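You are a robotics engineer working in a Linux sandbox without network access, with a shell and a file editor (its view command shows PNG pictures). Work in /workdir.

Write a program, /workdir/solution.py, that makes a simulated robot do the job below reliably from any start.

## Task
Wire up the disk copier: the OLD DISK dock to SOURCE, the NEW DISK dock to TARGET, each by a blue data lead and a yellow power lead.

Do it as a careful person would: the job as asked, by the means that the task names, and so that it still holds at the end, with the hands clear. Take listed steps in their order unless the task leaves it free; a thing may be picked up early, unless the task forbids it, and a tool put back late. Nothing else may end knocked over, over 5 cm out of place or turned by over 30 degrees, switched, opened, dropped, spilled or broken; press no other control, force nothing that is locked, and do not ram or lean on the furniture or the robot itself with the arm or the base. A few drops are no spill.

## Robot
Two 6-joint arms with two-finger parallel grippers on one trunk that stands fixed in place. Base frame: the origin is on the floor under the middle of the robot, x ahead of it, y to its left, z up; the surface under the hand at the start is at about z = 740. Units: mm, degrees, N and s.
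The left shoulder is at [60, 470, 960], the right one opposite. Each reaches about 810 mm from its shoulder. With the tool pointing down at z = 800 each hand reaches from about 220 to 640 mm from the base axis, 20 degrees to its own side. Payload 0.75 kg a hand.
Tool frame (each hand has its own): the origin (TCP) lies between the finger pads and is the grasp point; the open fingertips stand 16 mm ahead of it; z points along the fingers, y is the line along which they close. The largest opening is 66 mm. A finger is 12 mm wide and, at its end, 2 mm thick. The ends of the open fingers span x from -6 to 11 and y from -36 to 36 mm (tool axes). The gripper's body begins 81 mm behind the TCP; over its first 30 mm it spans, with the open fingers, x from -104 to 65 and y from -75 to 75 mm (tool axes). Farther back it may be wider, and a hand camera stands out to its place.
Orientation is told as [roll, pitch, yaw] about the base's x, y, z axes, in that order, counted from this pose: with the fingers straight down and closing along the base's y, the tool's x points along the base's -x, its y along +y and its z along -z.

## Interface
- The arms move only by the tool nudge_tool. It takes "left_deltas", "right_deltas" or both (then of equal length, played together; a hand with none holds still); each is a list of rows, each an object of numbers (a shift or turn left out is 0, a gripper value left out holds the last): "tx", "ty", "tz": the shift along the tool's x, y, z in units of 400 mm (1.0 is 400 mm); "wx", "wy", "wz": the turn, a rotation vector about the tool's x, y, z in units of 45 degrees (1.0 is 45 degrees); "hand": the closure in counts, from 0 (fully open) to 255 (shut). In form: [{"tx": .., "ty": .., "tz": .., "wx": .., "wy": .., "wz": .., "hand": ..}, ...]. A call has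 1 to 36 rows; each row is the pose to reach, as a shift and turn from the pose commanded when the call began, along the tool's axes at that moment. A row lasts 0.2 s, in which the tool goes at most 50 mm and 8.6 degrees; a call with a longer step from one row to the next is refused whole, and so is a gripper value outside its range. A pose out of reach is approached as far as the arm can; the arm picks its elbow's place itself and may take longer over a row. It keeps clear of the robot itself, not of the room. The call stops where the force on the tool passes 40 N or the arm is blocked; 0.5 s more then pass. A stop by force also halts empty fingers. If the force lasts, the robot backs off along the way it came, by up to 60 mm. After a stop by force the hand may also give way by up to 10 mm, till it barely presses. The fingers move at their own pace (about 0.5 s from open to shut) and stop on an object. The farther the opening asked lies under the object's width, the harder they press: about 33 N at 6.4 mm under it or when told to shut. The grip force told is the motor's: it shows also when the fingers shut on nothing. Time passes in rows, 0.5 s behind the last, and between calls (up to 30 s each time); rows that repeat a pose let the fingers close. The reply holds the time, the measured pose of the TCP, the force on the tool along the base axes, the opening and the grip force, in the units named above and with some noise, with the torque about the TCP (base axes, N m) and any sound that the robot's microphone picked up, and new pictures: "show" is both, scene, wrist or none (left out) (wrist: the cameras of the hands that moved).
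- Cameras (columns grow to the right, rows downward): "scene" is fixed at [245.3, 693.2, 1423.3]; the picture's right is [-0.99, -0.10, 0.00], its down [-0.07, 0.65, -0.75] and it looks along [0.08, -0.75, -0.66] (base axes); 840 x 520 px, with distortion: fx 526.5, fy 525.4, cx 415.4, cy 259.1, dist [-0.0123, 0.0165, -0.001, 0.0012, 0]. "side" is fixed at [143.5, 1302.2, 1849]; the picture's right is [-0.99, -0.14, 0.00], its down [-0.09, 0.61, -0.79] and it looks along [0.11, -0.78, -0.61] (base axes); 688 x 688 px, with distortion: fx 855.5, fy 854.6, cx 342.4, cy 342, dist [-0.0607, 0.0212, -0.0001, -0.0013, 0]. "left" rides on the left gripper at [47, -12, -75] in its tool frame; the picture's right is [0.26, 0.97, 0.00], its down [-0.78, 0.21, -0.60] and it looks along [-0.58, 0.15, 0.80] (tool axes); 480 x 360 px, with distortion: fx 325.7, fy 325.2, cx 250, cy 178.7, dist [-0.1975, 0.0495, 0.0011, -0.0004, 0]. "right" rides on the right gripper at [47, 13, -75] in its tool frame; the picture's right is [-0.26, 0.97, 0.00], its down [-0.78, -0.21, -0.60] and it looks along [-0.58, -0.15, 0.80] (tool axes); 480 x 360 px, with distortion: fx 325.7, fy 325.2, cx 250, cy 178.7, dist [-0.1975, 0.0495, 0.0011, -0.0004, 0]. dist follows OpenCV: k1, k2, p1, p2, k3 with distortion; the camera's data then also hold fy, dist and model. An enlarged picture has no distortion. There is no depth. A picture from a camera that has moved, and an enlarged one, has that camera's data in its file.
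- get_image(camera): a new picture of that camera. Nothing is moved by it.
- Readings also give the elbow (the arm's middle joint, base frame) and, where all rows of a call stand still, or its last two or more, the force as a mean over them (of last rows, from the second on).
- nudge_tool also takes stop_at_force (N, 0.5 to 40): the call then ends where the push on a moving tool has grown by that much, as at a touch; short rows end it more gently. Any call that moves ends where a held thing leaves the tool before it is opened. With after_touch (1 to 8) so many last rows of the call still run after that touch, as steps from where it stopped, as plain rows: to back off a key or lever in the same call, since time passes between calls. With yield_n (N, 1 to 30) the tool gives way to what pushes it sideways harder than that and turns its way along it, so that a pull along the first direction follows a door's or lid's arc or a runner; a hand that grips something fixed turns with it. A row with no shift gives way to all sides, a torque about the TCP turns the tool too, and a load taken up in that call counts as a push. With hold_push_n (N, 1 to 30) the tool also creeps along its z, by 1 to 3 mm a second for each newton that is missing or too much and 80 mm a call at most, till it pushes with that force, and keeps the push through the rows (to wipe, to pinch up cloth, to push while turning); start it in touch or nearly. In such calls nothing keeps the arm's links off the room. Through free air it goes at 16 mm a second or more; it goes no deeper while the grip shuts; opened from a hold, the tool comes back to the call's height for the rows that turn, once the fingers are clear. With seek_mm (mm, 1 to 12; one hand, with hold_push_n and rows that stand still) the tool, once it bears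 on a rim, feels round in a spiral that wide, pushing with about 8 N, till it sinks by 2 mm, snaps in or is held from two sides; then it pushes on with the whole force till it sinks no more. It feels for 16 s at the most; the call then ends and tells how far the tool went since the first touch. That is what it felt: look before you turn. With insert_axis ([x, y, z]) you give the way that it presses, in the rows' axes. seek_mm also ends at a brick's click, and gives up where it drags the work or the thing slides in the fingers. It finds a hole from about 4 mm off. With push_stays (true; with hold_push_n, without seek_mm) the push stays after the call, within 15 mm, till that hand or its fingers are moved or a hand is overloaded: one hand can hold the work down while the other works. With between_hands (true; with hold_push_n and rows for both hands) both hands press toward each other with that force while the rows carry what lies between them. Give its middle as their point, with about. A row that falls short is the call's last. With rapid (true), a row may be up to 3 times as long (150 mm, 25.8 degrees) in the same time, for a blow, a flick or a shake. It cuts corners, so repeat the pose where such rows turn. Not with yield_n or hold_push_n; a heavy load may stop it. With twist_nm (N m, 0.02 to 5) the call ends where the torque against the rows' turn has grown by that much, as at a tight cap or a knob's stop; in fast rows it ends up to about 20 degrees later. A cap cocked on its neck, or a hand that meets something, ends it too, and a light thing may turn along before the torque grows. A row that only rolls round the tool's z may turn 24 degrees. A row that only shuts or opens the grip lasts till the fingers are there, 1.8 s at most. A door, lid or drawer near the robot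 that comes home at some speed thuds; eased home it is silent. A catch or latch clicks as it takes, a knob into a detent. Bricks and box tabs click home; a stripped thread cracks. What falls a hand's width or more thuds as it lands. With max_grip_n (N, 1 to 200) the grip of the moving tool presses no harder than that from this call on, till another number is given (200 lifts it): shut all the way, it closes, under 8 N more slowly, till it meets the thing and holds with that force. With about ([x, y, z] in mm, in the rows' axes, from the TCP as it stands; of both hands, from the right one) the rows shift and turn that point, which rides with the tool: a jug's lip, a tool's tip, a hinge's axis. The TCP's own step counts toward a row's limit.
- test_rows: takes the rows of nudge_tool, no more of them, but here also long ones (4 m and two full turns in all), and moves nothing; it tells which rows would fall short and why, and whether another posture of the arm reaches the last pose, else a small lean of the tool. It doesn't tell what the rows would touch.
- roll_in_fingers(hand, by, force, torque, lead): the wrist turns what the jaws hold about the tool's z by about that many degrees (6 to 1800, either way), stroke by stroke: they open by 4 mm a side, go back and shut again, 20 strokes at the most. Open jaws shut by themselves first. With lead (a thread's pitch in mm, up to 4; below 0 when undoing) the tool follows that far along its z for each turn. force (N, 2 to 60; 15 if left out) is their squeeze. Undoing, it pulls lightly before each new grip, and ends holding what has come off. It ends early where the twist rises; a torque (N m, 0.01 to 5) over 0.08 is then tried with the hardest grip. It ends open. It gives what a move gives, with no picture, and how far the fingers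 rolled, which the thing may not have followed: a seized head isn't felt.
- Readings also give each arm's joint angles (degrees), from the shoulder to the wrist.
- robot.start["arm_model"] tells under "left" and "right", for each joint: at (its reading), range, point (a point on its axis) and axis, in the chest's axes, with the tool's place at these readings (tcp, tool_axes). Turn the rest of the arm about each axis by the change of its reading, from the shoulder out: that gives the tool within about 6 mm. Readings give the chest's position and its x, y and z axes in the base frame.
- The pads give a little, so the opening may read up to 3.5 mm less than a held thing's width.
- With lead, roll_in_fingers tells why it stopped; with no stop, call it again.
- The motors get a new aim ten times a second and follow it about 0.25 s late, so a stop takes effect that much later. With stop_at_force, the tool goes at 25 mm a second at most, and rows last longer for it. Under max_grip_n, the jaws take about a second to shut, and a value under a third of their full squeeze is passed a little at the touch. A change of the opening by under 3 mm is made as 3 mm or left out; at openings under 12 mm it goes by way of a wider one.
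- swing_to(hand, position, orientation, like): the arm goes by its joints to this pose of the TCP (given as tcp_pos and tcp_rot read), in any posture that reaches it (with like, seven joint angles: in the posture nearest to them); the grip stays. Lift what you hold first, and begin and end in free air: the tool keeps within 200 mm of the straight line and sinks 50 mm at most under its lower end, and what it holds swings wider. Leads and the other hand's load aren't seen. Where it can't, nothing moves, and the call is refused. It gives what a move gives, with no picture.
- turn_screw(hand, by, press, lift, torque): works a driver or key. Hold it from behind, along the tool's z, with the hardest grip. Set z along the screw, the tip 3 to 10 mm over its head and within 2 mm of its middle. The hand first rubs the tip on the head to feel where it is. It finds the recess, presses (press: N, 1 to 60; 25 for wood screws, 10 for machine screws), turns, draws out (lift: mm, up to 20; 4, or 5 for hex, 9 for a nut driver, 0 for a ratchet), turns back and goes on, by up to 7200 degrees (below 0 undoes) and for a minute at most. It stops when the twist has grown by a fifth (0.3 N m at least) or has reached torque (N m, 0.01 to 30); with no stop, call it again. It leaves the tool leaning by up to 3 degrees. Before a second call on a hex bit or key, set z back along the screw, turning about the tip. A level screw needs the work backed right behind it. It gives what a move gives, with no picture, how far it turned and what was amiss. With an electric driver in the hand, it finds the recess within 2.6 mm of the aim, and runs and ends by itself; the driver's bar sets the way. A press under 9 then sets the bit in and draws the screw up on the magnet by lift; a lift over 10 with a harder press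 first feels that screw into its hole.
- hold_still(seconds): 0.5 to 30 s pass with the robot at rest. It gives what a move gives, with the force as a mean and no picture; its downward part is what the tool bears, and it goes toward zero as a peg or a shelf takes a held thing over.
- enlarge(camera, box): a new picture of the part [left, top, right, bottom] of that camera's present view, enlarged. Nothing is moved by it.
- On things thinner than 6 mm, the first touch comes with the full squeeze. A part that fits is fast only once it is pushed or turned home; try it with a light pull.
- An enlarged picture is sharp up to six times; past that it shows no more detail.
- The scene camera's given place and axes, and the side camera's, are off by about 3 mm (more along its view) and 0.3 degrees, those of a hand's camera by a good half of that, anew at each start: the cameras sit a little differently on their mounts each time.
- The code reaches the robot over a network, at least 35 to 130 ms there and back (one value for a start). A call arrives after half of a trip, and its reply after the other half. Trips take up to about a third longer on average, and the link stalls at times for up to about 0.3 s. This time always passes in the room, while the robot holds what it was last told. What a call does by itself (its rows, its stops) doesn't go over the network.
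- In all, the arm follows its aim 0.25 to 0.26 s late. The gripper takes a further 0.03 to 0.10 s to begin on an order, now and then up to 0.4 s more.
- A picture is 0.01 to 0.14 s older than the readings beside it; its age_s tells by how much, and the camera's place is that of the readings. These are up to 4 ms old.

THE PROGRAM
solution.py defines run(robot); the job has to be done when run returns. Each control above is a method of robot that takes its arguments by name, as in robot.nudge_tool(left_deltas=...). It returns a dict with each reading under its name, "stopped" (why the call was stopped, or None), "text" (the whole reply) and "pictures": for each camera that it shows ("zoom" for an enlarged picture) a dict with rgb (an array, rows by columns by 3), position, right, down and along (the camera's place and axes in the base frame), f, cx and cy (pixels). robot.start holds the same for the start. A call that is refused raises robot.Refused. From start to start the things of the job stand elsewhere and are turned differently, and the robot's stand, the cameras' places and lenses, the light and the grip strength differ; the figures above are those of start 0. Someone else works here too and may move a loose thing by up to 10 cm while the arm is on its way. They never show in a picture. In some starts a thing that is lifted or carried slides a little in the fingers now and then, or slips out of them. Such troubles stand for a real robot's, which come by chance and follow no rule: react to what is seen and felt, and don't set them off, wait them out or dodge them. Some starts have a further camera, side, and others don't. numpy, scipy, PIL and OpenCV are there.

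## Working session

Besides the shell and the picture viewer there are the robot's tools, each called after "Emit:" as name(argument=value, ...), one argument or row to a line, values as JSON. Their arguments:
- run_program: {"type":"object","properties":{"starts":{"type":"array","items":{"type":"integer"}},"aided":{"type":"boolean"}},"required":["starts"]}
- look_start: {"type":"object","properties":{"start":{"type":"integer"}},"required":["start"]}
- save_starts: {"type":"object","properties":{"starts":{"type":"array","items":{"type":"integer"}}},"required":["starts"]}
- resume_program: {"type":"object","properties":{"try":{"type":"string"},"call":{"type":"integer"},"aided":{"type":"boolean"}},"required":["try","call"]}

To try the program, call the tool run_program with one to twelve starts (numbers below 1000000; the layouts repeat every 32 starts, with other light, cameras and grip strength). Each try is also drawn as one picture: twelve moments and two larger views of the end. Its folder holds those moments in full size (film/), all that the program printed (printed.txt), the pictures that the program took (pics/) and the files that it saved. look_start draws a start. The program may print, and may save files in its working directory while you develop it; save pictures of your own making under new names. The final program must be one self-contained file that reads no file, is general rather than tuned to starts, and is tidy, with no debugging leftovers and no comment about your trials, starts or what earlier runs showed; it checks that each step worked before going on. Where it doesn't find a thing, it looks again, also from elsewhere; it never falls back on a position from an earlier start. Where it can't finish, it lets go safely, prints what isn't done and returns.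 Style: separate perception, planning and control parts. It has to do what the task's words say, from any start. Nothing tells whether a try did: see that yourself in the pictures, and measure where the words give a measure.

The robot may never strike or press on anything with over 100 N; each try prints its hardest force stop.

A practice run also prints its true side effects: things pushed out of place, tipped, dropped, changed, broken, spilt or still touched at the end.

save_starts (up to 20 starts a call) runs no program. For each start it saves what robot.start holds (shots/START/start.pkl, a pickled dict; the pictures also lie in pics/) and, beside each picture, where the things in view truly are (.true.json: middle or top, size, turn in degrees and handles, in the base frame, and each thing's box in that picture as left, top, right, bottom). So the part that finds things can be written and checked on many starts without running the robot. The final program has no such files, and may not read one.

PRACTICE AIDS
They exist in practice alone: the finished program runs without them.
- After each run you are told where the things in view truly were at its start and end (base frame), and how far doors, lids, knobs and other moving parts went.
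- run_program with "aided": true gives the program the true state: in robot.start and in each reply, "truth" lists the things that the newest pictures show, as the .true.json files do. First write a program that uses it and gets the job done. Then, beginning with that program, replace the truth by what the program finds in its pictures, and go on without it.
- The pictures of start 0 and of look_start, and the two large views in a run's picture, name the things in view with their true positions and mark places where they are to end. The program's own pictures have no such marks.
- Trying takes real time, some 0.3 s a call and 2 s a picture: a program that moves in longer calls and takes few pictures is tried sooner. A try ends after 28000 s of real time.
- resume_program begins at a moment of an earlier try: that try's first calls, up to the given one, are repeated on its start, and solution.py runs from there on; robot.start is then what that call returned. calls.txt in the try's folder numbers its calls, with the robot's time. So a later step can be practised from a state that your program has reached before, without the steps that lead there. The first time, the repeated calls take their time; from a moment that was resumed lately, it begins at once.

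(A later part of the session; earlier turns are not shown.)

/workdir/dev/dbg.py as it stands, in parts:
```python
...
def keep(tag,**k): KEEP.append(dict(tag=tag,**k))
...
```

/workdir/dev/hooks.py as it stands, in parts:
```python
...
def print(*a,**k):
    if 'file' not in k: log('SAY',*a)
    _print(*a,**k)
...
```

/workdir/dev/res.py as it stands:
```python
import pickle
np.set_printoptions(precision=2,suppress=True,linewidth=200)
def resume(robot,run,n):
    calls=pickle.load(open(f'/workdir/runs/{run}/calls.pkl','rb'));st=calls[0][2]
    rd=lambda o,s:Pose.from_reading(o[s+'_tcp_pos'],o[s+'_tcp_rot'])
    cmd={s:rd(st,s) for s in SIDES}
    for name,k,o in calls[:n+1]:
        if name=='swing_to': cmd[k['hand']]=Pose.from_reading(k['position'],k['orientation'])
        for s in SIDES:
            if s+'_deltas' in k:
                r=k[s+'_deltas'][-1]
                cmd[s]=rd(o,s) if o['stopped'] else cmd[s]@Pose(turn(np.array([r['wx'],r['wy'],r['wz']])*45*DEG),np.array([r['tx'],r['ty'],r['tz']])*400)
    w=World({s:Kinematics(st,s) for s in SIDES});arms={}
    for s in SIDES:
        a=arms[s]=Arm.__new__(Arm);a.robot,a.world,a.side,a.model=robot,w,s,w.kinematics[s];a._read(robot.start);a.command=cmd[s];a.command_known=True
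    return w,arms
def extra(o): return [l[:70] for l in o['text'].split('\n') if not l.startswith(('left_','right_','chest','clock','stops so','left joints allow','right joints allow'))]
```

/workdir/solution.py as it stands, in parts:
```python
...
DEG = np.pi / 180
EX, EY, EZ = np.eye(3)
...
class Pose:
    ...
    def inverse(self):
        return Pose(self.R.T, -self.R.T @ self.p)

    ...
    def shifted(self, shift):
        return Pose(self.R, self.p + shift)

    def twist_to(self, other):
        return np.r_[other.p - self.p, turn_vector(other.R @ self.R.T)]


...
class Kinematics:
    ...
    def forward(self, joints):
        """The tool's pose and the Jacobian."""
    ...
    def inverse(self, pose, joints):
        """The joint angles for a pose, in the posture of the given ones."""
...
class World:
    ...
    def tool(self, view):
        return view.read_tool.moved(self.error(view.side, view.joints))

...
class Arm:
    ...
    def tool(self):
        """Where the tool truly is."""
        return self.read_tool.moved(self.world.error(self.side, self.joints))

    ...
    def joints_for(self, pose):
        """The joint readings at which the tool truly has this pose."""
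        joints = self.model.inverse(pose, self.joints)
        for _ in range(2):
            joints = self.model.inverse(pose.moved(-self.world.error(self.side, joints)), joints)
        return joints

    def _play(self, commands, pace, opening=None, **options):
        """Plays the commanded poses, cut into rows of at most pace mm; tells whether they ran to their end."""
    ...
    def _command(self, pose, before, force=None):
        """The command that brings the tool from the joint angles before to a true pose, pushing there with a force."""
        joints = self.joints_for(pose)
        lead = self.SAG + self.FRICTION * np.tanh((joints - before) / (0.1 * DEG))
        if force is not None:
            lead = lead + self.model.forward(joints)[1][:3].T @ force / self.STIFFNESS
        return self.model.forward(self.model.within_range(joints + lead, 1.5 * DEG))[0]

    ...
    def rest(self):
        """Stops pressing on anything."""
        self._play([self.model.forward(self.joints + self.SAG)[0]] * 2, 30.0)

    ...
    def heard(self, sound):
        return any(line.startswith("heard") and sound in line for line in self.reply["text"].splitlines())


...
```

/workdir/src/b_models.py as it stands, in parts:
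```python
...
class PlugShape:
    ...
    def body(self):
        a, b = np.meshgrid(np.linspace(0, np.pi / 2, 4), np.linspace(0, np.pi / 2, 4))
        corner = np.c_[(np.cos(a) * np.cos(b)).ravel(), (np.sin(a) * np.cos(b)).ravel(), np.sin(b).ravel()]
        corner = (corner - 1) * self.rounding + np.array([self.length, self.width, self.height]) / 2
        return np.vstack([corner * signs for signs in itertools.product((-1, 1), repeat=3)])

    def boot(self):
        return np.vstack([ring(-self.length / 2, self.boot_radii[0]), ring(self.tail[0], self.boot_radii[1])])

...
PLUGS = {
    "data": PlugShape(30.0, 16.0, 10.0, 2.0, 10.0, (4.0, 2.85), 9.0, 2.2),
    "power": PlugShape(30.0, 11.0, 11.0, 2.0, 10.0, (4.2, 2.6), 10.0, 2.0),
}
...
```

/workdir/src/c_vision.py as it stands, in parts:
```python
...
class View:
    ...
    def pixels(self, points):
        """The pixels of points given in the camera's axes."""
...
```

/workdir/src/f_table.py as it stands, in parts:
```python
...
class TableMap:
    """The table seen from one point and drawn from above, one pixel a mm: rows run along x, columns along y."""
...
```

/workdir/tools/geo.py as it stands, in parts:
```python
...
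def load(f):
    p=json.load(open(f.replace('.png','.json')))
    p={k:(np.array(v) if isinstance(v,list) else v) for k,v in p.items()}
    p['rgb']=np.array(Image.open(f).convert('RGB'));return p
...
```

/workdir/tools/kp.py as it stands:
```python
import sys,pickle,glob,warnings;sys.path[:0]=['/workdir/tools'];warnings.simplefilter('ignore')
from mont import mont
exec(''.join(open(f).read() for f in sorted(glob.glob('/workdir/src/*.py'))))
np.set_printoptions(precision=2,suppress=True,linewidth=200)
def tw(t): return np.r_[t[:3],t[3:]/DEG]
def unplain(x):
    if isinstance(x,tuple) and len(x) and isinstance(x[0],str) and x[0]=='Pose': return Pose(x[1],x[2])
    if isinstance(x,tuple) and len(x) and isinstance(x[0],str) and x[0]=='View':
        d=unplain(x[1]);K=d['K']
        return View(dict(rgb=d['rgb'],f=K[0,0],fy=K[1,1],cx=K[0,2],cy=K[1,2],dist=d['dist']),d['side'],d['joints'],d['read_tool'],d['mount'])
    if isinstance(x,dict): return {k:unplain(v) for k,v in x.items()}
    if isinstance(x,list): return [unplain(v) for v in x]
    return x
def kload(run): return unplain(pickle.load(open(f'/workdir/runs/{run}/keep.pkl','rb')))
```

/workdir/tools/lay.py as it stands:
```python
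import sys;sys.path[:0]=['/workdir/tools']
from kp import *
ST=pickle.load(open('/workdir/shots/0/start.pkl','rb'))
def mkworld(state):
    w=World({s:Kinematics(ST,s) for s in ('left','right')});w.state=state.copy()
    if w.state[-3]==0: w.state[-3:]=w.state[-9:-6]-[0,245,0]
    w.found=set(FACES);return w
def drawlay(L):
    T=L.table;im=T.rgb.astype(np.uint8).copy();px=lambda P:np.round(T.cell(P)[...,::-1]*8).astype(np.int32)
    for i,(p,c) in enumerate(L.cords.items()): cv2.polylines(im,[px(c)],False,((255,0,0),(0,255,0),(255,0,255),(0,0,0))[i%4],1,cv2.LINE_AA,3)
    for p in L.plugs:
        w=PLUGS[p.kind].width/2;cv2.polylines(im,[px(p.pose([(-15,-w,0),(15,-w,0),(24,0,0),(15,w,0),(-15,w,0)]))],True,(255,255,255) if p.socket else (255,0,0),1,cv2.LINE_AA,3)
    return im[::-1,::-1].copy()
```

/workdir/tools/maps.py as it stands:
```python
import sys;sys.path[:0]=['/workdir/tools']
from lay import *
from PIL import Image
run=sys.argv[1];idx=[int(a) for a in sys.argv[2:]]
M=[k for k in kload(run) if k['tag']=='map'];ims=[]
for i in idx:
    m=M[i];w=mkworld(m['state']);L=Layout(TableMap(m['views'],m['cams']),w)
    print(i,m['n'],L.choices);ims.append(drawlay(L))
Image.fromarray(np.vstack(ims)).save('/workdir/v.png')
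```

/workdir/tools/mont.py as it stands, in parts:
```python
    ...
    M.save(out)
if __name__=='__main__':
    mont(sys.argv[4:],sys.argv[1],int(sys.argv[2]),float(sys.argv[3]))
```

Emit:
resume_program(
  try="013_start7",
  call=301,
)

```text
start 7: the program crashed; ended at 375 s after 2 calls; force stops 1, the hardest at 40 N; side effects: target power lead a is still touched; picture: runs/016_start7/film.png
truly, at the start (base frame, mm): blue data lead middle [335.0, 169.0, 743.0]; blue data plug middle [435.0, 218.0, 745.0], turned -89.0 degrees; blue data plug middle [437.0, 98.0, 745.0], turned -89.0 degrees; blue data lead middle [314.0, 5.0, 744.0]; blue data plug middle [426.0, 50.0, 745.0], turned -98.0 degrees; blue data plug middle [410.0, -69.0, 745.0], turned -97.0 degrees; yellow power lead middle [265.0, 294.0, 743.0]; yellow power plug middle [379.0, 332.0, 745.0], turned -102.0 degrees; yellow power plug middle [356.0, 214.0, 746.0], turned -102.0 degrees; yellow power lead middle [366.0, -91.0, 743.0]; yellow power plug middle [481.0, -51.0, 745.0], turned -101.0 degrees; yellow power plug middle [458.0, -169.0, 745.0], turned -101.0 degrees
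truly, at the end (base frame, mm): blue data lead middle [412.0, 245.0, 770.0]; blue data plug middle [494.0, 359.0, 792.0], turned -88.0 degrees; blue data plug middle [494.0, 118.0, 792.0], turned -91.0 degrees; blue data lead middle [407.0, -58.0, 777.0]; blue data plug middle [494.0, 62.0, 792.0], turned -89.0 degrees; blue data plug middle [494.0, -180.0, 792.0], turned -91.0 degrees; yellow power lead middle [395.0, 240.0, 769.0]; yellow power plug middle [495.0, 310.0, 793.0], turned -90.0 degrees; yellow power plug middle [495.0, 170.0, 792.0], turned -90.0 degrees; yellow power lead middle [377.0, -64.0, 756.0]; yellow power plug middle [491.0, 11.0, 793.0], turned -92.0 degrees; yellow power plug middle [459.0, -169.0, 745.0], turned -104.0 degrees; cover screw middle [370.0, 615.0, 752.0], turned -90.0 degrees; vented base cover middle [210.0, 625.0, 747.0], turned -90.0 degrees; cover screw middle [370.0, 645.0, 752.0], turned -90.0 degrees; blue screw stand middle [370.0, 660.0, 745.0], turned -90.0 degrees
[ 0.5  0.2 -0.7]
Traceback (most recent call last):
  File "solution.py", line 1722, in run
    print(f,tw(p0.twist_to(a.read_tool)),a.force,[l for l in a.reply['text'].split('\n') if not l.startswith(('left_','right_','chest','right joints'))])
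            ^^
NameError: name 'tw' is not defined. Did you mean: 'w'?
```

```bash
cd /workdir; echo 'def tw(t): return np.r_[t[:3],t[3:]/DEG]' >> dev/res.py; cat > dev/e10.py <<'EOF'
def run(robot):
    w,A=resume(robot,'013_start7',301);a=A['right'];p0=a.read_tool
    w.state=[k for k in pickle.load(open('/workdir/runs/013_start7/keep.pkl','rb')) if k['tag']=='map' and k['n']<301][-1]['state']
    inward=EX;base=a.tool
    for f in (18,21,24,27,30):
        base=base.shifted(inward*((a.tool.p-base.p)@inward))
        a._play([a._command(base,a.joints_for(base.shifted(-10*inward)),inward*f)],48)
        print(f,(a.read_tool.p-p0.p),a.force,((a.model.inverse(a.command,a.joints)-a.joints)/DEG)[0].round(1),extra(a.reply))
        if a.heard('snap') or a.reply['stopped']: break
    a.rest();print(a.read_tool.p-p0.p,extra(a.reply))
EOF
cat src/*.py dev/res.py dev/e10.py > solution.py
```

```text
(no output)
```

Emit:
resume_program(
  try="013_start7",
  call=301,
)

```text
start 7: the program ran to its end; ended at 375 s after 3 calls; force stops 0; side effects: target power lead a is still touched; picture: runs/017_start7/film.png
truly, at the start (base frame, mm): blue data lead middle [335.0, 169.0, 743.0]; blue data plug middle [435.0, 218.0, 745.0], turned -89.0 degrees; blue data plug middle [437.0, 98.0, 745.0], turned -89.0 degrees; blue data lead middle [314.0, 5.0, 744.0]; blue data plug middle [426.0, 50.0, 745.0], turned -98.0 degrees; blue data plug middle [410.0, -69.0, 745.0], turned -97.0 degrees; yellow power lead middle [265.0, 294.0, 743.0]; yellow power plug middle [379.0, 332.0, 745.0], turned -102.0 degrees; yellow power plug middle [356.0, 214.0, 746.0], turned -102.0 degrees; yellow power lead middle [366.0, -91.0, 743.0]; yellow power plug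 middle [481.0, -51.0, 745.0], turned -101.0 degrees; yellow power plug middle [458.0, -169.0, 745.0], turned -101.0 degrees
truly, at the end (base frame, mm): blue data lead middle [412.0, 245.0, 770.0]; blue data plug middle [494.0, 359.0, 792.0], turned -88.0 degrees; blue data plug middle [494.0, 118.0, 792.0], turned -91.0 degrees; blue data lead middle [407.0, -58.0, 777.0]; blue data plug middle [494.0, 62.0, 792.0], turned -89.0 degrees; blue data plug middle [494.0, -180.0, 792.0], turned -91.0 degrees; yellow power lead middle [395.0, 240.0, 769.0]; yellow power plug middle [495.0, 310.0, 793.0], turned -90.0 degrees; yellow power plug middle [495.0, 170.0, 792.0], turned -90.0 degrees; yellow power lead middle [377.0, -66.0, 756.0]; yellow power plug middle [490.0, 10.0, 793.0], turned -90.0 degrees; yellow power plug middle [459.0, -169.0, 745.0], turned -104.0 degrees; cover screw middle [370.0, 615.0, 752.0], turned -90.0 degrees; vented base cover middle [210.0, 625.0, 747.0], turned -90.0 degrees; cover screw middle [370.0, 645.0, 752.0], turned -90.0 degrees; blue screw stand middle [370.0, 660.0, 745.0], turned -90.0 degrees
18 [0.1 0.  0.1] [-21.8  -5.8   2. ] -7.2 []
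21 [0.2 0.3 0. ] [1.3 1.3 0.5] -0.0 ['stopped in row 1 (right hand): the arm was blocked; the commanded pose']
[0.2 0.3 0. ] []
```

```bash
cd /workdir; cat > dev/e10.py <<'EOF'
def run(robot):
    w,A=resume(robot,'013_start7',301);a=A['right'];p0=a.read_tool
    w.state=[k for k in pickle.load(open('/workdir/runs/013_start7/keep.pkl','rb')) if k['tag']=='map' and k['n']<301][-1]['state']
    inward=EX;base=a.tool
    for f in (18,21,24,27,30,33):
        base=base.shifted(inward*((a.tool.p-base.p)@inward))
        q=a.joints_for(base);before=a.joints_for(base.shifted(-10*inward));J=a.model.forward(q)[1]
        lead=lambda F:a.SAG+a.FRICTION*np.tanh((q-before)/(0.1*DEG))+J.T@np.r_[F,np.cross(inward*21,F)]/a.STIFFNESS
        l0,l1=lead(inward*f)[0],lead(inward*f+EY)[0];fy=(np.clip(l0,-6.9*DEG,6.9*DEG)-l0)/(l1-l0)
        a._play([a.model.forward(q+lead(inward*f+EY*fy))[0]]*2,15)
        print(f,round(fy,1),tw(p0.twist_to(a.read_tool)),a.force,extra(a.reply))
        if a.heard('snap') or a.reply['stopped']: break
    a.rest();print(a.read_tool.p-p0.p,extra(a.reply))
EOF
cat src/*.py dev/res.py dev/e10.py > solution.py
```

```text
(no output)
```

Emit:
resume_program(
  try="013_start7",
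  call=301,
)

```text
start 7: the program ran to its end; ended at 376 s after 4 calls; force stops 0; side effects: target power lead a is still touched; picture: runs/018_start7/film.png
truly, at the start (base frame, mm): blue data lead middle [335.0, 169.0, 743.0]; blue data plug middle [435.0, 218.0, 745.0], turned -89.0 degrees; blue data plug middle [437.0, 98.0, 745.0], turned -89.0 degrees; blue data lead middle [314.0, 5.0, 744.0]; blue data plug middle [426.0, 50.0, 745.0], turned -98.0 degrees; blue data plug middle [410.0, -69.0, 745.0], turned -97.0 degrees; yellow power lead middle [265.0, 294.0, 743.0]; yellow power plug middle [379.0, 332.0, 745.0], turned -102.0 degrees; yellow power plug middle [356.0, 214.0, 746.0], turned -102.0 degrees; yellow power lead middle [366.0, -91.0, 743.0]; yellow power plug middle [481.0, -51.0, 745.0], turned -101.0 degrees; yellow power plug middle [458.0, -169.0, 745.0], turned -101.0 degrees
truly, at the end (base frame, mm): blue data lead middle [412.0, 245.0, 770.0]; blue data plug middle [494.0, 359.0, 792.0], turned -88.0 degrees; blue data plug middle [494.0, 118.0, 792.0], turned -91.0 degrees; blue data lead middle [407.0, -58.0, 776.0]; blue data plug middle [494.0, 62.0, 792.0], turned -89.0 degrees; blue data plug middle [494.0, -180.0, 792.0], turned -91.0 degrees; yellow power lead middle [395.0, 240.0, 769.0]; yellow power plug middle [495.0, 310.0, 793.0], turned -90.0 degrees; yellow power plug middle [495.0, 170.0, 792.0], turned -90.0 degrees; yellow power lead middle [379.0, -65.0, 756.0]; yellow power plug middle [495.0, 10.0, 793.0], turned -90.0 degrees; yellow power plug middle [459.0, -169.0, 745.0], turned -104.0 degrees; cover screw middle [370.0, 615.0, 752.0], turned -90.0 degrees; vented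 base cover middle [210.0, 625.0, 747.0], turned -90.0 degrees; cover screw middle [370.0, 645.0, 752.0], turned -90.0 degrees; blue screw stand middle [370.0, 660.0, 745.0], turned -90.0 degrees
18 1.1 [ 0.1   0.    0.1  -0.1   0.3   0.05] [-20.9  -5.6   1.2] []
21 4.3 [ 0.3  -0.1   0.1  -0.19  0.39  0.19] [-23.   -7.7   1.6] []
24 7.6 [ 3.7  -0.1   0.1   0.5   0.12  0.02] [-16.    2.8  -2.8] ['heard: snap']
[4.2 0.1 0. ] []
```

```bash
cd /workdir
cat > tools/lg.sh <<'EOF'
grep -v -E "${3:-obs|rehearsed|gap 1.0|held (1.0|0.[89])|MAP|heard: snap}" /workdir/runs/$1/log.txt | sed -e 's/np.float64//g; s/array//g; s/, (\([-0-9.]*\)), /,\1,/g; s/  */ /g; s/; the commanded pose is now the measured one//' | awk -v r="${2:-0-9999}" 'BEGIN{split(r,a,"-")} $1>=a[1] && $1<=a[2]' | cut -c1-200
EOF
sh tools/lg.sh 013_start3 100-300; echo; sh tools/lg.sh 013_start5 170-330
```

```text
109 STEP ((2.9), 'data', ([437., -47., 745.]), 'right', 'NEW DISK', ([ 2.57, 0. , 13.46]),25.0,34.0)
113 loose 1.0 [-0.22 1.43 -1. ] [-0.97 -1.58 3.06]
116 grip 14.9 32.3 [-3.5 -4.4 4.8]
134 PUSH right NEW DISK data True [[2.4, 0.6, 0.2], (4,3.1,7), (9,4.3,11), (14,6.2,14), (18,6.6,19), (22,10.1,18)] end [10.14 0.36 -0.14] [-18.1 1.1 -4.4]
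149 STEP (1.3, 'data', ([418., 65., 745.]), 'right', 'TARGET', ([ 2.57, 0. , 13.46]),25.0,28.0)
153 loose 0.61 [-3.89 -0.33 9.75] [-2.41 22.63 -1.77]
154 SAY Trying again: the hand is held back
165 STEP ((1.64), 'data', ([418., 65., 745.]), 'left', (([411., -33., 745.]), 80), ([10.76, 0. , 18.74]),-25.0,34.0)
168 loose 0.76 [-4.58 3.47 6.25] [-5.51 11.95 -1.65]
171 grip 16.8 31.9 [-2.1 2.1 2.2]
172 ! ['stopped in row 6 (left hand): the held thing left the tool']
172 SAY Trying again: stopped in row 6 (left hand): the held thing left the tool
183 STEP ((1.61), 'data', ([438., 60., 745.]), 'right', 'TARGET', ([ 2.57, 0. , 13.46]),25.0,23.0)
187 loose 0.51 [-6.03 -3.87 14.19] [-3.38 -0.07 -7.93]
190 grip 17.5 32.8 [1.9 1.8 0.5]
191 SAY Trying again: the fingers didn't shut on the plug
203 STEP ((2.11), 'data', ([436., 61., 745.]), 'right', 'TARGET', ([ 2.57, 0. , 13.46]),25.0,23.0)
207 loose 0.54 [-4.29 5.81 7.92] [-24.9 1.93 -6.19]
212 grip 17.2 32.0 [-5.9 -5.6 1.7]
214 held 0.56 [ 2.2 0.92 10.25] [-0. 27.7 0.5]
216 held 0.5 None None
216 SAY Trying again: the plug sits askew in the fingers
233 STEP ((1.08), 'data', ([436., 49., 745.]), 'right', 'TARGET', ([ 2.57, 0. , 13.46]),25.0,28.0)
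237 loose 0.93 [-1.7 2.96 4. ] [-25.93 -3.17 1.68]
240 grip 16.5 31.9 [-3.5 -5.5 2. ]
242 held 0.6 [ 0.1 1.08 16.99] [-0.3 20.1 -1.6]
244 held 0.61 [-1.36 0.7 19.55] [-0.9 11.8 -3.4]
247 held 0.65 [-0.81 1.08 18.34] [-0.8 15. -3.5]
251 held 0.62 [-0.82 1.08 18.32] [-0.7 15.2 -3.4]
257 ! ['stopped in row 3 (right hand): the arm was blocked']
258 ! ['stopped in row 9 (right hand): the arm was blocked']
259 ! ['stopped in row 9 (right hand): the arm was blocked']
260 ! ['stopped in row 9 (right hand): the arm was blocked']
260 PUSH right TARGET data False [[3.3, -1.4, 0.2], (4,4.8,9), (9,4.7,16), (14,5.2,17), (18,6.1,22), (22,6.3,6), (26,7.6,6), (30,7.7,7), (33,7.7,7)] end [ 7.69 -0.21 3.73] [-7. -6.8 -1.7]
269 PUSH right TARGET data False [[1.8, 3.6, 4.5], (4,1.9,10), (9,1.9,16)] end [1.86 4.28 4.07] [-15.8 -6.1 1.3]
277 PUSH right TARGET data False [[1.6, 1.3, 3.5], (4,1.6,10), (9,1.6,15)] end [1.61 1.95 3.22] [-15.2 -6.1 0. ]
288 ! ['stopped in row 3 (right hand): the arm was blocked']
289 PUSH right TARGET data True [[3.1, 0.5, 1.3], (4,3.9,10), (9,5.1,14), (14,5.7,15), (18,6.5,23), (22,7.3,2), (26,9.4,-1)] end [ 9.39 -0.21 1.33] [ 0.7 -1.9 0.8]

177 PUSH right TARGET data True [[1.3, 0.7, -0.5], (4,2.2,4), (9,4.0,10), (14,5.8,16), (18,7.1,18), (22,10.7,21)] end [10.74 -0.29 -1.47] [-21. -1.1 -3. ]
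192 STEP None
200 STEP None
209 STEP ((0.9), 'power', ([417., 197., 746.]), 'left', 'SOURCE', ([ 2.36, 0. , 13. ]),25.0,29.0)
213 loose 0.99 [ 0.17 -0.8 -0.93] [ 3.39 -1.88 -3.33]
216 grip 9.9 33.1 [-6.9 3.1 8.6]
235 PUSH left SOURCE power True [[2.6, -0.2, 0.5], (4,4.0,10), (9,5.0,12), (14,6.2,17), (18,7.3,22), (22,10.9,23)] end [10.9 1.2 0.52] [-22.6 1. -1.1]
241 gap 0.98 power -0.51
249 STEP (0.0, 'power', ([408., 311., 746.]), 'left', 'OLD DISK', ([ 2.36, 0. , 13. ]),25.0,29.0)
252 loose 1.0 [ 0.24 0.08 -1.21] [ 1.91 -1.17 1.44]
255 grip 9.9 33.0 [-9.2 2.7 14.3]
262 SAY Trying again: held like this, the plug can't go in
278 STEP ((0.24), 'power', ([413., 308., 746.]), 'left', 'OLD DISK', ([ 2.36, 0. , 13. ]),25.0,29.0)
281 loose 1.0 [ 0.94 -0.73 -0.98] [ 2.73 -1.56 -2.44]
284 grip 9.9 32.7 [-10. 3.4 13.6]
300 PUSH left OLD DISK power True [[2.7, -0.1, 0.4], (4,4.0,9), (9,5.9,11), (14,8.7,14), (18,10.6,20)] end [10.6 0.76 0.26] [-20.5 -1.2 -1.4]
315 STEP ((2.4), 'power', ([ 450., -184., 746.]), 'right', 'TARGET', ([ 2.36, 0. , 13. ]),25.0,29.0)
318 loose 0.89 [-0.11 -1.78 -0.81] [-3.24 -1.52 1.15]
322 grip 9.9 33.1 [-6. -4.6 7.2]
```

```bash
cd /workdir; python3 tools/maps.py 013_start3 3 4 5
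```

```text
3 149 {'data': ([84, 202, 261], [(24, 396), (61, 404)]), 'power': ([245, 1031, 15897], [])}
4 165 {'data': ([81, 202, 259], [(23, 396), (59, 404)]), 'power': ([243, 1038, 15770], [])}
5 183 {'data': ([100, 202, 267], [(17, 400), (83, 404)]), 'power': ([245, 326, 1114], [(100, 356)])}
```

View /workdir/v.png

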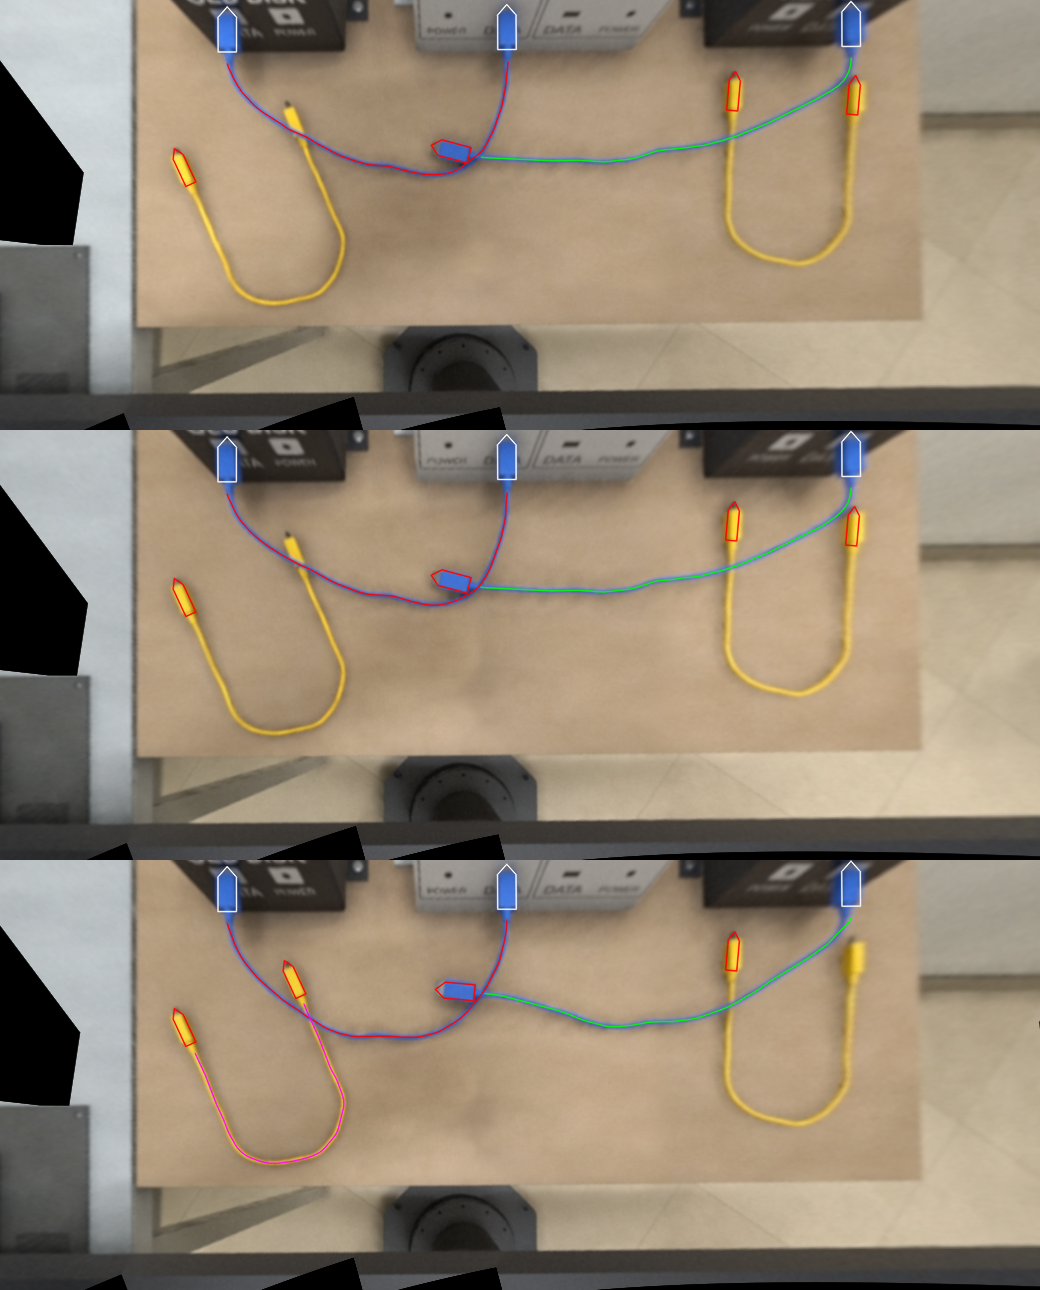

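```bash
cd /workdir
cat > tools/seq.py <<'EOF'
import sys;sys.path[:0]=['/workdir/tools']
from lay import *
from PIL import Image
ims=[]
for a in sys.argv[1:]:
    run,_,sel=a.partition(':');M=[k for k in kload(run) if k['tag']=='map']
    for i in ([int(x) for x in sel.split(',')] if sel else range(len(M))):
        m=M[i];T=TableMap(m['views'],m['cams']);im=T.rgb.astype(np.uint8)[::-1,::-1][10:370,70:950]
        im=cv2.resize(im,None,fx=.55,fy=.55,interpolation=cv2.INTER_AREA);cv2.putText(im,f'{run[-7:]} {i} n{m["n"]}',(2,192),0,.4,(255,0,0));ims.append(im)
while len(ims)%3: ims.append(ims[0]*0)
Image.fromarray(np.vstack([np.hstack(ims[i:i+3]) for i in range(0,len(ims),3)])).save('/workdir/v.png')
EOF
python3 tools/seq.py 013_start7 013_start5:0,1,2,3,4,7,9,10,11; grep -h loose runs/012*/log.txt runs/013_start[57]/log.txt | sed 's/  */ /g' | awk '{printf "%s | ", $0}' | sed 's/loose //g' | cut -c1-1500
```

```text
37 0.91 [ 0.4 -0.27 -0.07] [ 1.08 -1.32 0.58] | 74 0.99 [-1.6 -0.3 -0.31] [ 0.34 -1.09 1.7 ] | 112 1.0 [ 0.79 0.48 -0.46] [-0.18 -0.59 2.01] | 151 0.77 [-0.07 -0.61 1.68] [19.61 2.55 0.81] | 166 0.77 [ 0.14 -1.21 1.17] [19.57 2.31 0.77] | 203 1.0 [-0.14 2.67 -0.66] [ 0.18 -0.93 1.35] | 240 1.0 [ 0.35 1.64 -0.54] [ 0.02 -0.77 1.69] | 280 1.0 [ 0.74 2.29 -0.55] [-0.59 -0.68 2.07] | 316 0.97 [-0.71 -0. -0.36] [-0.47 -0.9 0.41] | 37 1.0 [ 2.65 0.15 -0.43] [ 0.85 -1.43 -2.25] | 75 1.0 [ 0.19 -0.3 -0.03] [ 0.26 -0.06 2.14] | 113 1.0 [ 1.9 -0.8 -1.26] [-1.28 -1.63 0.73] | 156 1.0 [ 1.56 0.73 -0.33] [-0.92 -1.68 1.04] | 213 0.99 [ 0.17 -0.8 -0.93] [ 3.39 -1.88 -3.33] | 252 1.0 [ 0.24 0.08 -1.21] [ 1.91 -1.17 1.44] | 281 1.0 [ 0.94 -0.73 -0.98] [ 2.73 -1.56 -2.44] | 318 0.89 [-0.11 -1.78 -0.81] [-3.24 -1.52 1.15] | 354 0.93 [-0.21 -1.45 -0.51] [-0.99 -0.81 2.96] | 41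 1.0 [ 1.58 -0.01 -0.64] [ 0.86 -1.01 0.82] | 82 1.0 [ 1.45 -0.78 -0.89] [ 0.97 -0.91 -1.23] | 120 1.0 [ 0.89 1.18 -1.12] [ 3.13 -1.49 -0.97] | 157 0.83 [ 3.79 2.58 -1.25] [ 2.79 -1.33 -2.93] | 200 1.0 [ 1.31 -1.6 -1.29] [ 1.27 -1.68 -2.95] | 240 1.0 [ 1.72 -2.01 -1.43] [-1.47 -1.86 1.29] | 281 1.0 [ 1.69 -0.25 -0.8 ] [-1.33 -1.19 -1.35] | 445 1.0 [-0.76 0.14 -1. ] [-4.07 -2.13 1.25] | 
```

View /workdir/v.png

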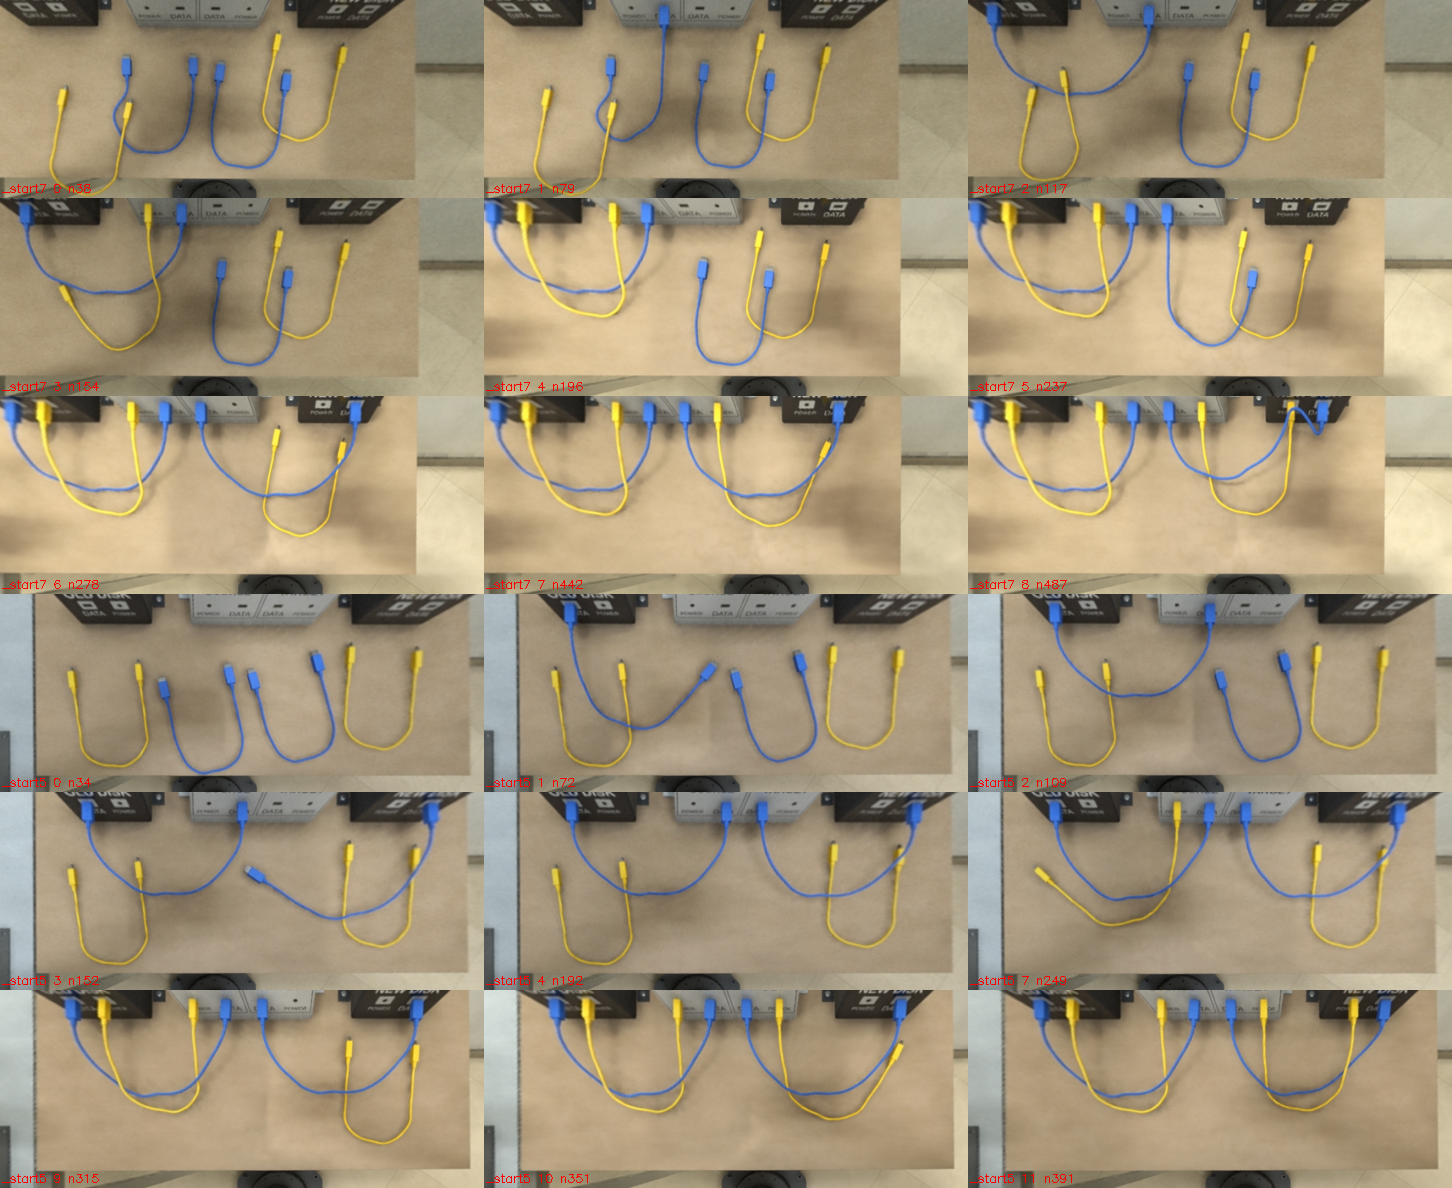

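```bash
cd /workdir; cat > tools/col.py <<'EOF'
import sys;sys.path[:0]=['/workdir/tools']
from lay import *
def fy(c): r,g,b=np.moveaxis(c.astype(np.float32),-1,0);return (g-b)/(g+b+25)
def fb(c): r,g,b=np.moveaxis(c.astype(np.float32),-1,0);return (b-r)/(b+r+20)
for run in ('013_start1','013_start3','013_start5','013_start7'):
    K=kload(run);M=[k for k in K if k['tag']=='map'];seen=set()
    for m in M:
        s=m['views'][0].side
        if s in seen: continue
        seen.add(s);T=TableMap(m['views'],m['cams']);c=T.rgb[120:350,170:870]
        y,b=fy(c),fb(c);top=c[y>np.percentile(y,99.6)].mean(0)
        print(run[-1],s,'table',np.median(c,(0,1)).round(),'fy %.2f %.2f | %.2f %.2f'%(*np.percentile(y,[50,92,99,99.8]),),top.round(),'fb %.2f %.2f'%(*np.percentile(b,[50,99.5]),))
    for k in K:
        if k['tag'] in('loose','held','gap') and k['kind']=='power' and k['tag']+k['view'].side not in seen:
            seen.add(k['tag']+k['view'].side);y=fy(k['view'].rgb);print('   ',k['tag'],k['view'].side,np.percentile(y,[30,50,90,95,99]),k['view'].rgb[y>np.percentile(y,95)].mean(0).round())
o=[]
for s in range(32):
    st=pickle.load(open(f'/workdir/shots/{s}/start.pkl','rb'))
    for c in ('left','right'):
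        im=st['pictures'][c]['rgb'];y=fy(im[:200]);o.append('%.2f/%.2f'%(np.median(y),np.percentile(y,99.9)))
print(' '.join(o))
EOF
python3 tools/col.py; grep -A4 '^166' runs/012_start0/log.txt | cut -c1-100
```

```text
1 left table [172. 152. 124.] fy 0.10 0.11 | 0.41 0.54 [203. 169.  40.] fb -0.15 0.48
1 right table [165. 143. 116.] fy 0.10 0.11 | 0.42 0.56 [184. 150.  32.] fb -0.16 0.38
3 left table [177. 153. 125.] fy 0.09 0.12 | 0.43 0.55 [196. 159.  36.] fb -0.16 0.47
3 right table [159. 139. 114.] fy 0.09 0.11 | 0.47 0.60 [174. 141.  25.] fb -0.15 0.34
5 left table [163. 146. 122.] fy 0.08 0.10 | 0.43 0.55 [172. 145.  33.] fb -0.13 0.47
5 right table [177. 156. 124.] fy 0.11 0.13 | 0.47 0.60 [187. 151.  28.] fb -0.17 0.38
    loose left [0.09 0.1  0.12 0.56 0.66] [199. 166.  29.]
    held left [0.05 0.08 0.47 0.57 0.66] [125. 101.  13.]
    gap left [0.02 0.03 0.56 0.63 0.67] [190. 158.  23.]
    loose right [0.11 0.12 0.14 0.56 0.67] [211. 173.  28.]
    held right [0.1  0.11 0.53 0.65 0.68] [174. 139.  18.]
    gap right [0.04 0.06 0.54 0.64 0.68] [225. 184.  27.]
7 left table [156. 140. 110.] fy 0.11 0.12 | 0.43 0.54 [187. 158.  38.] fb -0.16 0.44
7 right table [207. 183. 145.] fy 0.11 0.13 | 0.40 0.49 [240. 210.  61.] fb -0.17 0.39
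    loose left [0.11 0.12 0.15 0.58 0.67] [181. 150.  24.]
    held left [0.1  0.11 0.53 0.62 0.68] [129. 102.  11.]
    gap left [0.05 0.07 0.56 0.64 0.68] [178. 147.  20.]
    loose right [0.12 0.12 0.14 0.6  0.67] [230. 194.  32.]
    held right [0.11 0.12 0.52 0.64 0.7 ] [194. 155.  20.]
    gap right [0.05 0.06 0.51 0.63 0.67] [248. 217.  35.]
0.14/0.62 0.12/0.58 0.09/0.53 0.09/0.55 0.04/0.53 0.09/0.55 0.08/0.53 0.08/0.54 0.09/0.52 0.06/0.52 0.07/0.48 0.10/0.47 0.11/0.53 0.08/0.54 0.09/0.55 0.11/0.55 0.04/0.51 0.08/0.57 0.08/0.56 0.07/0.50 0.12/0.55 0.09/0.50 0.07/0.51 0.05/0.46 0.08/0.49 0.08/0.52 0.10/0.51 0.09/0.57 0.07/0.56 0.06/0.42 0.06/0.43 0.06/0.44 0.09/0.54 0.09/0.54 0.09/0.51 0.07/0.52 0.10/0.55 0.10/0.14 0.09/0.54 0.07/0.52 0.03/0.49 0.04/0.48 0.10/0.48 0.10/0.53 0.08/0.54 0.08/0.52 0.10/0.46 0.07/0.40 0.05/0.55 0.08/0.53 0.07/0.50 0.09/0.55 0.11/0.53 0.09/0.50 0.10/0.54 0.09/0.56 0.06/0.44 0.06/0.41 0.10/0.55 0.10/0.55 0.07/0.56 0.06/0.48 0.07/0.54 0.08/0.54
166   loose 0.77 [ 0.14 -1.21  1.17] [19.57  2.31  0.77]
168   rehearsed [-0.87 -0.23  0.36] trim [-14.06  -0.03  -0.74   0.9    1.65  -0.43] q [ 55.  53.  6
170   grip 14.7 32.4 [-2.9  4.5  1.1]
172   held 0.93 [ 0.98  0.9  13.12] [-0.2 29.4 -0.3]
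174   held 0.86 [ 1.18  0.77 12.86] [-0.3 29.7  0.2]
```

```bash
cd /workdir; cat > tools/near.py <<'EOF'
import sys;sys.path[:0]=['/workdir/tools']
from lay import *
from PIL import Image
def outline(v,kind,pc,im,col=(255,0,0)):
    sh=PLUGS[kind]
    for part in (sh.body(),sh.boot()):
        h=cv2.convexHull(v.pixels(pc(part)).astype(np.float32));cv2.polylines(im,[np.int32(h*8)],True,col,1,cv2.LINE_AA,3)
def sheet(ims,cols=4,w=340):
    ims=[cv2.resize(i,(w,w*3//4),interpolation=cv2.INTER_AREA) for i in ims]
    while len(ims)%cols: ims.append(ims[0]*0)
    Image.fromarray(np.vstack([np.hstack(ims[i:i+cols]) for i in range(0,len(ims),cols)])).save('/workdir/v.png')
if __name__=='__main__':
  ims=[]
  for a in sys.argv[1:]:
    run,_,sel=a.partition(':');K={k['n']:k for k in kload(run) if k['tag']!='map' and 'view' in k}
    for n in map(int,sel.split(',')):
        k=K[n];v=k['view'];im=v.rgb.copy()
        if k['tag']=='loose' and k['pose']: outline(v,k['kind'],k['cam'].inverse()@k['pose'],im)
        if k['tag']=='held': outline(v,k['kind'],v.mount.inverse()@(k['pose'] or k['prior']),im,(255,0,0) if k['pose'] else (0,255,0))
        if k['tag']=='gap': outline(v,k['kind'],k['cam'].inverse()@k['seat'],im)
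        cv2.putText(im,str(n),(4,40),0,1.2,(255,0,0),2);ims.append(im)
  sheet(ims)
EOF
python3 tools/near.py 013_start3:153,168,187,207,237,242 013_start1:75,94,100,191,207,213
```

```text
(no output)
```

View /workdir/v.png

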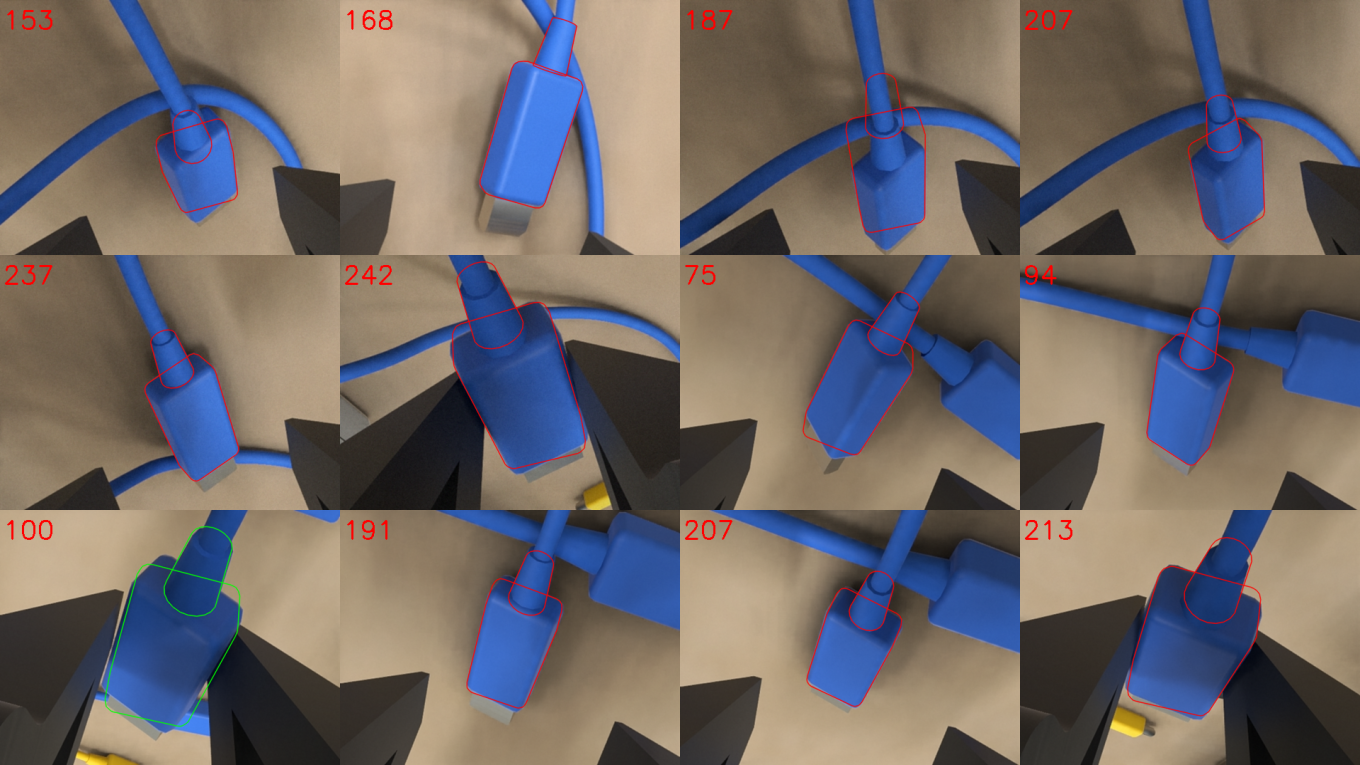

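```bash
cd /workdir; cp -r src bak/src013
sed -n '/^def fit_pose/,/^def /p' src/c_vision.py | head -32; python3 - <<'EOF'
import json,glob
out=[]
for s in range(32):
    f=glob.glob(f'/workdir/shots/{s}/pics/*scene*.true.json')[0];T=json.load(open(f))['things']
    L=[]
    for i,t in enumerate(T):
        if t['name'].endswith('lead'):
            ys=sorted([-int(p['centre'][1]) for p in T[i+1:i+3] if p['name'].endswith('plug')]);L.append((ys,t['name'][0],int(t['top_z'])%10))
    L.sort();out.append(f"{s}:"+' '.join(f"{k}{z}{[-y for y in ys]}".replace(' ','') for ys,k,z in L))
print('\n'.join(out))
EOF
```

```text
def fit_pose(errors, pose, prior, prior_information, noise, tolerances):
    """The pose that makes errors(pose) small and stays near a prior pose, and what the errors alone say of it."""
    for tolerance in tolerances:
        information, pull = robust_step(errors, pose, tolerance)
        information, pull = information / noise ** 2, pull / noise ** 2
        step = np.linalg.solve(information + prior_information, pull + prior_information @ pose.twist_to(prior))
        pose, pull = pose.moved(step), pull - information @ step
    return pose, information, pull


@dataclass
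class FaceFix:
    """A face's measured pose in the camera's axes, as normal equations about that pose."""
    pose: Pose
    information: np.ndarray
    pull: np.ndarray
    tiles: int


def track_face(view, face, prior, covariance, reaches):
0:y5[332,224] b6[28,-88] b5[-36,-165] y5[-200,-315]
1:y5[304,202] b6[13,-97] b5[-50,-169] y5[-236,-353]
2:y5[408,293] b6[251,134] b5[82,-37] y6[4,-94]
3:y5[332,221] b5[141,22] b6[62,-50] y5[-217,-337]
4:y5[263,158] b6[90,-18] b5[33,-79] y6[-96,-214]
5:y5[313,194] b5[149,32] b5[-12,-128] y5[-186,-305]
6:y6[188,71] b5[123,10] b5[-36,-156] y5[-189,-306]
7:y6[332,214] b5[218,98] b6[50,-69] y5[-51,-169]
8:y5[301,193] b6[26,-92] b5[-41,-139] y5[-196,-315]
9:y5[213,99] b6[155,33] b5[-21,-140] y6[-105,-225]
10:y5[297,193] b6[37,-83] b5[-45,-165] y5[-237,-355]
11:y5[261,161] b5[138,26] b5[-20,-140] y5[-204,-324]
12:y6[223,104] b5[147,30] b5[-26,-133] y6[-123,-243]
13:y5[313,209] b5[31,-86] b6[-14,-129] y5[-183,-298]
14:y5[331,219] b5[118,19] b5[-37,-157] y6[-89,-208]
15:y5[296,191] b5[146,26] b5[-51,-164] y5[-238,-336]
16:y5[282,165] b5[83,-36] b6[11,-109] y5[-137,-252]
17:y5[301,189] b5[128,21] b6[74,-45] y5[-207,-321]
18:y6[308,198] b5[120,15] b5[-50,-165] y6[-111,-222]
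19:y6[173,58] b6[115,7] b6[-49,-147] y5[-105,-215]
20:y5[303,197] b6[137,19] b5[-20,-138] y5[-206,-303]
21:y5[339,222] b5[124,6] b5[-47,-163] y6[-106,-213]
22:y5[303,191] b5[153,33] b5[-31,-150] y5[-200,-315]
23:y5[289,194] b5[137,20] b5[-31,-149] y5[-240,-353]
24:y5[388,275] b5[183,73] b5[17,-96] y5[-168,-272]
25:y5[335,228] b6[43,-69] b5[-41,-159] y5[-223,-341]
26:y5[280,164] b5[125,6] b5[-35,-155] y5[-258,-378]
27:y5[338,222] b6[45,-63] b5[-30,-147] y5[-233,-351]
28:y5[300,181] b5[69,-51] b5[-45,-165] y5[-126,-239]
29:y5[372,257] b6[162,43] b5[103,-11] y5[-141,-261]
30:y5[180,81] b5[19,-89] b6[-32,-155] y7[-86,-207]
31:y5[339,219] b5[142,23] b9[-39,-150] y5[-86,-196]
```

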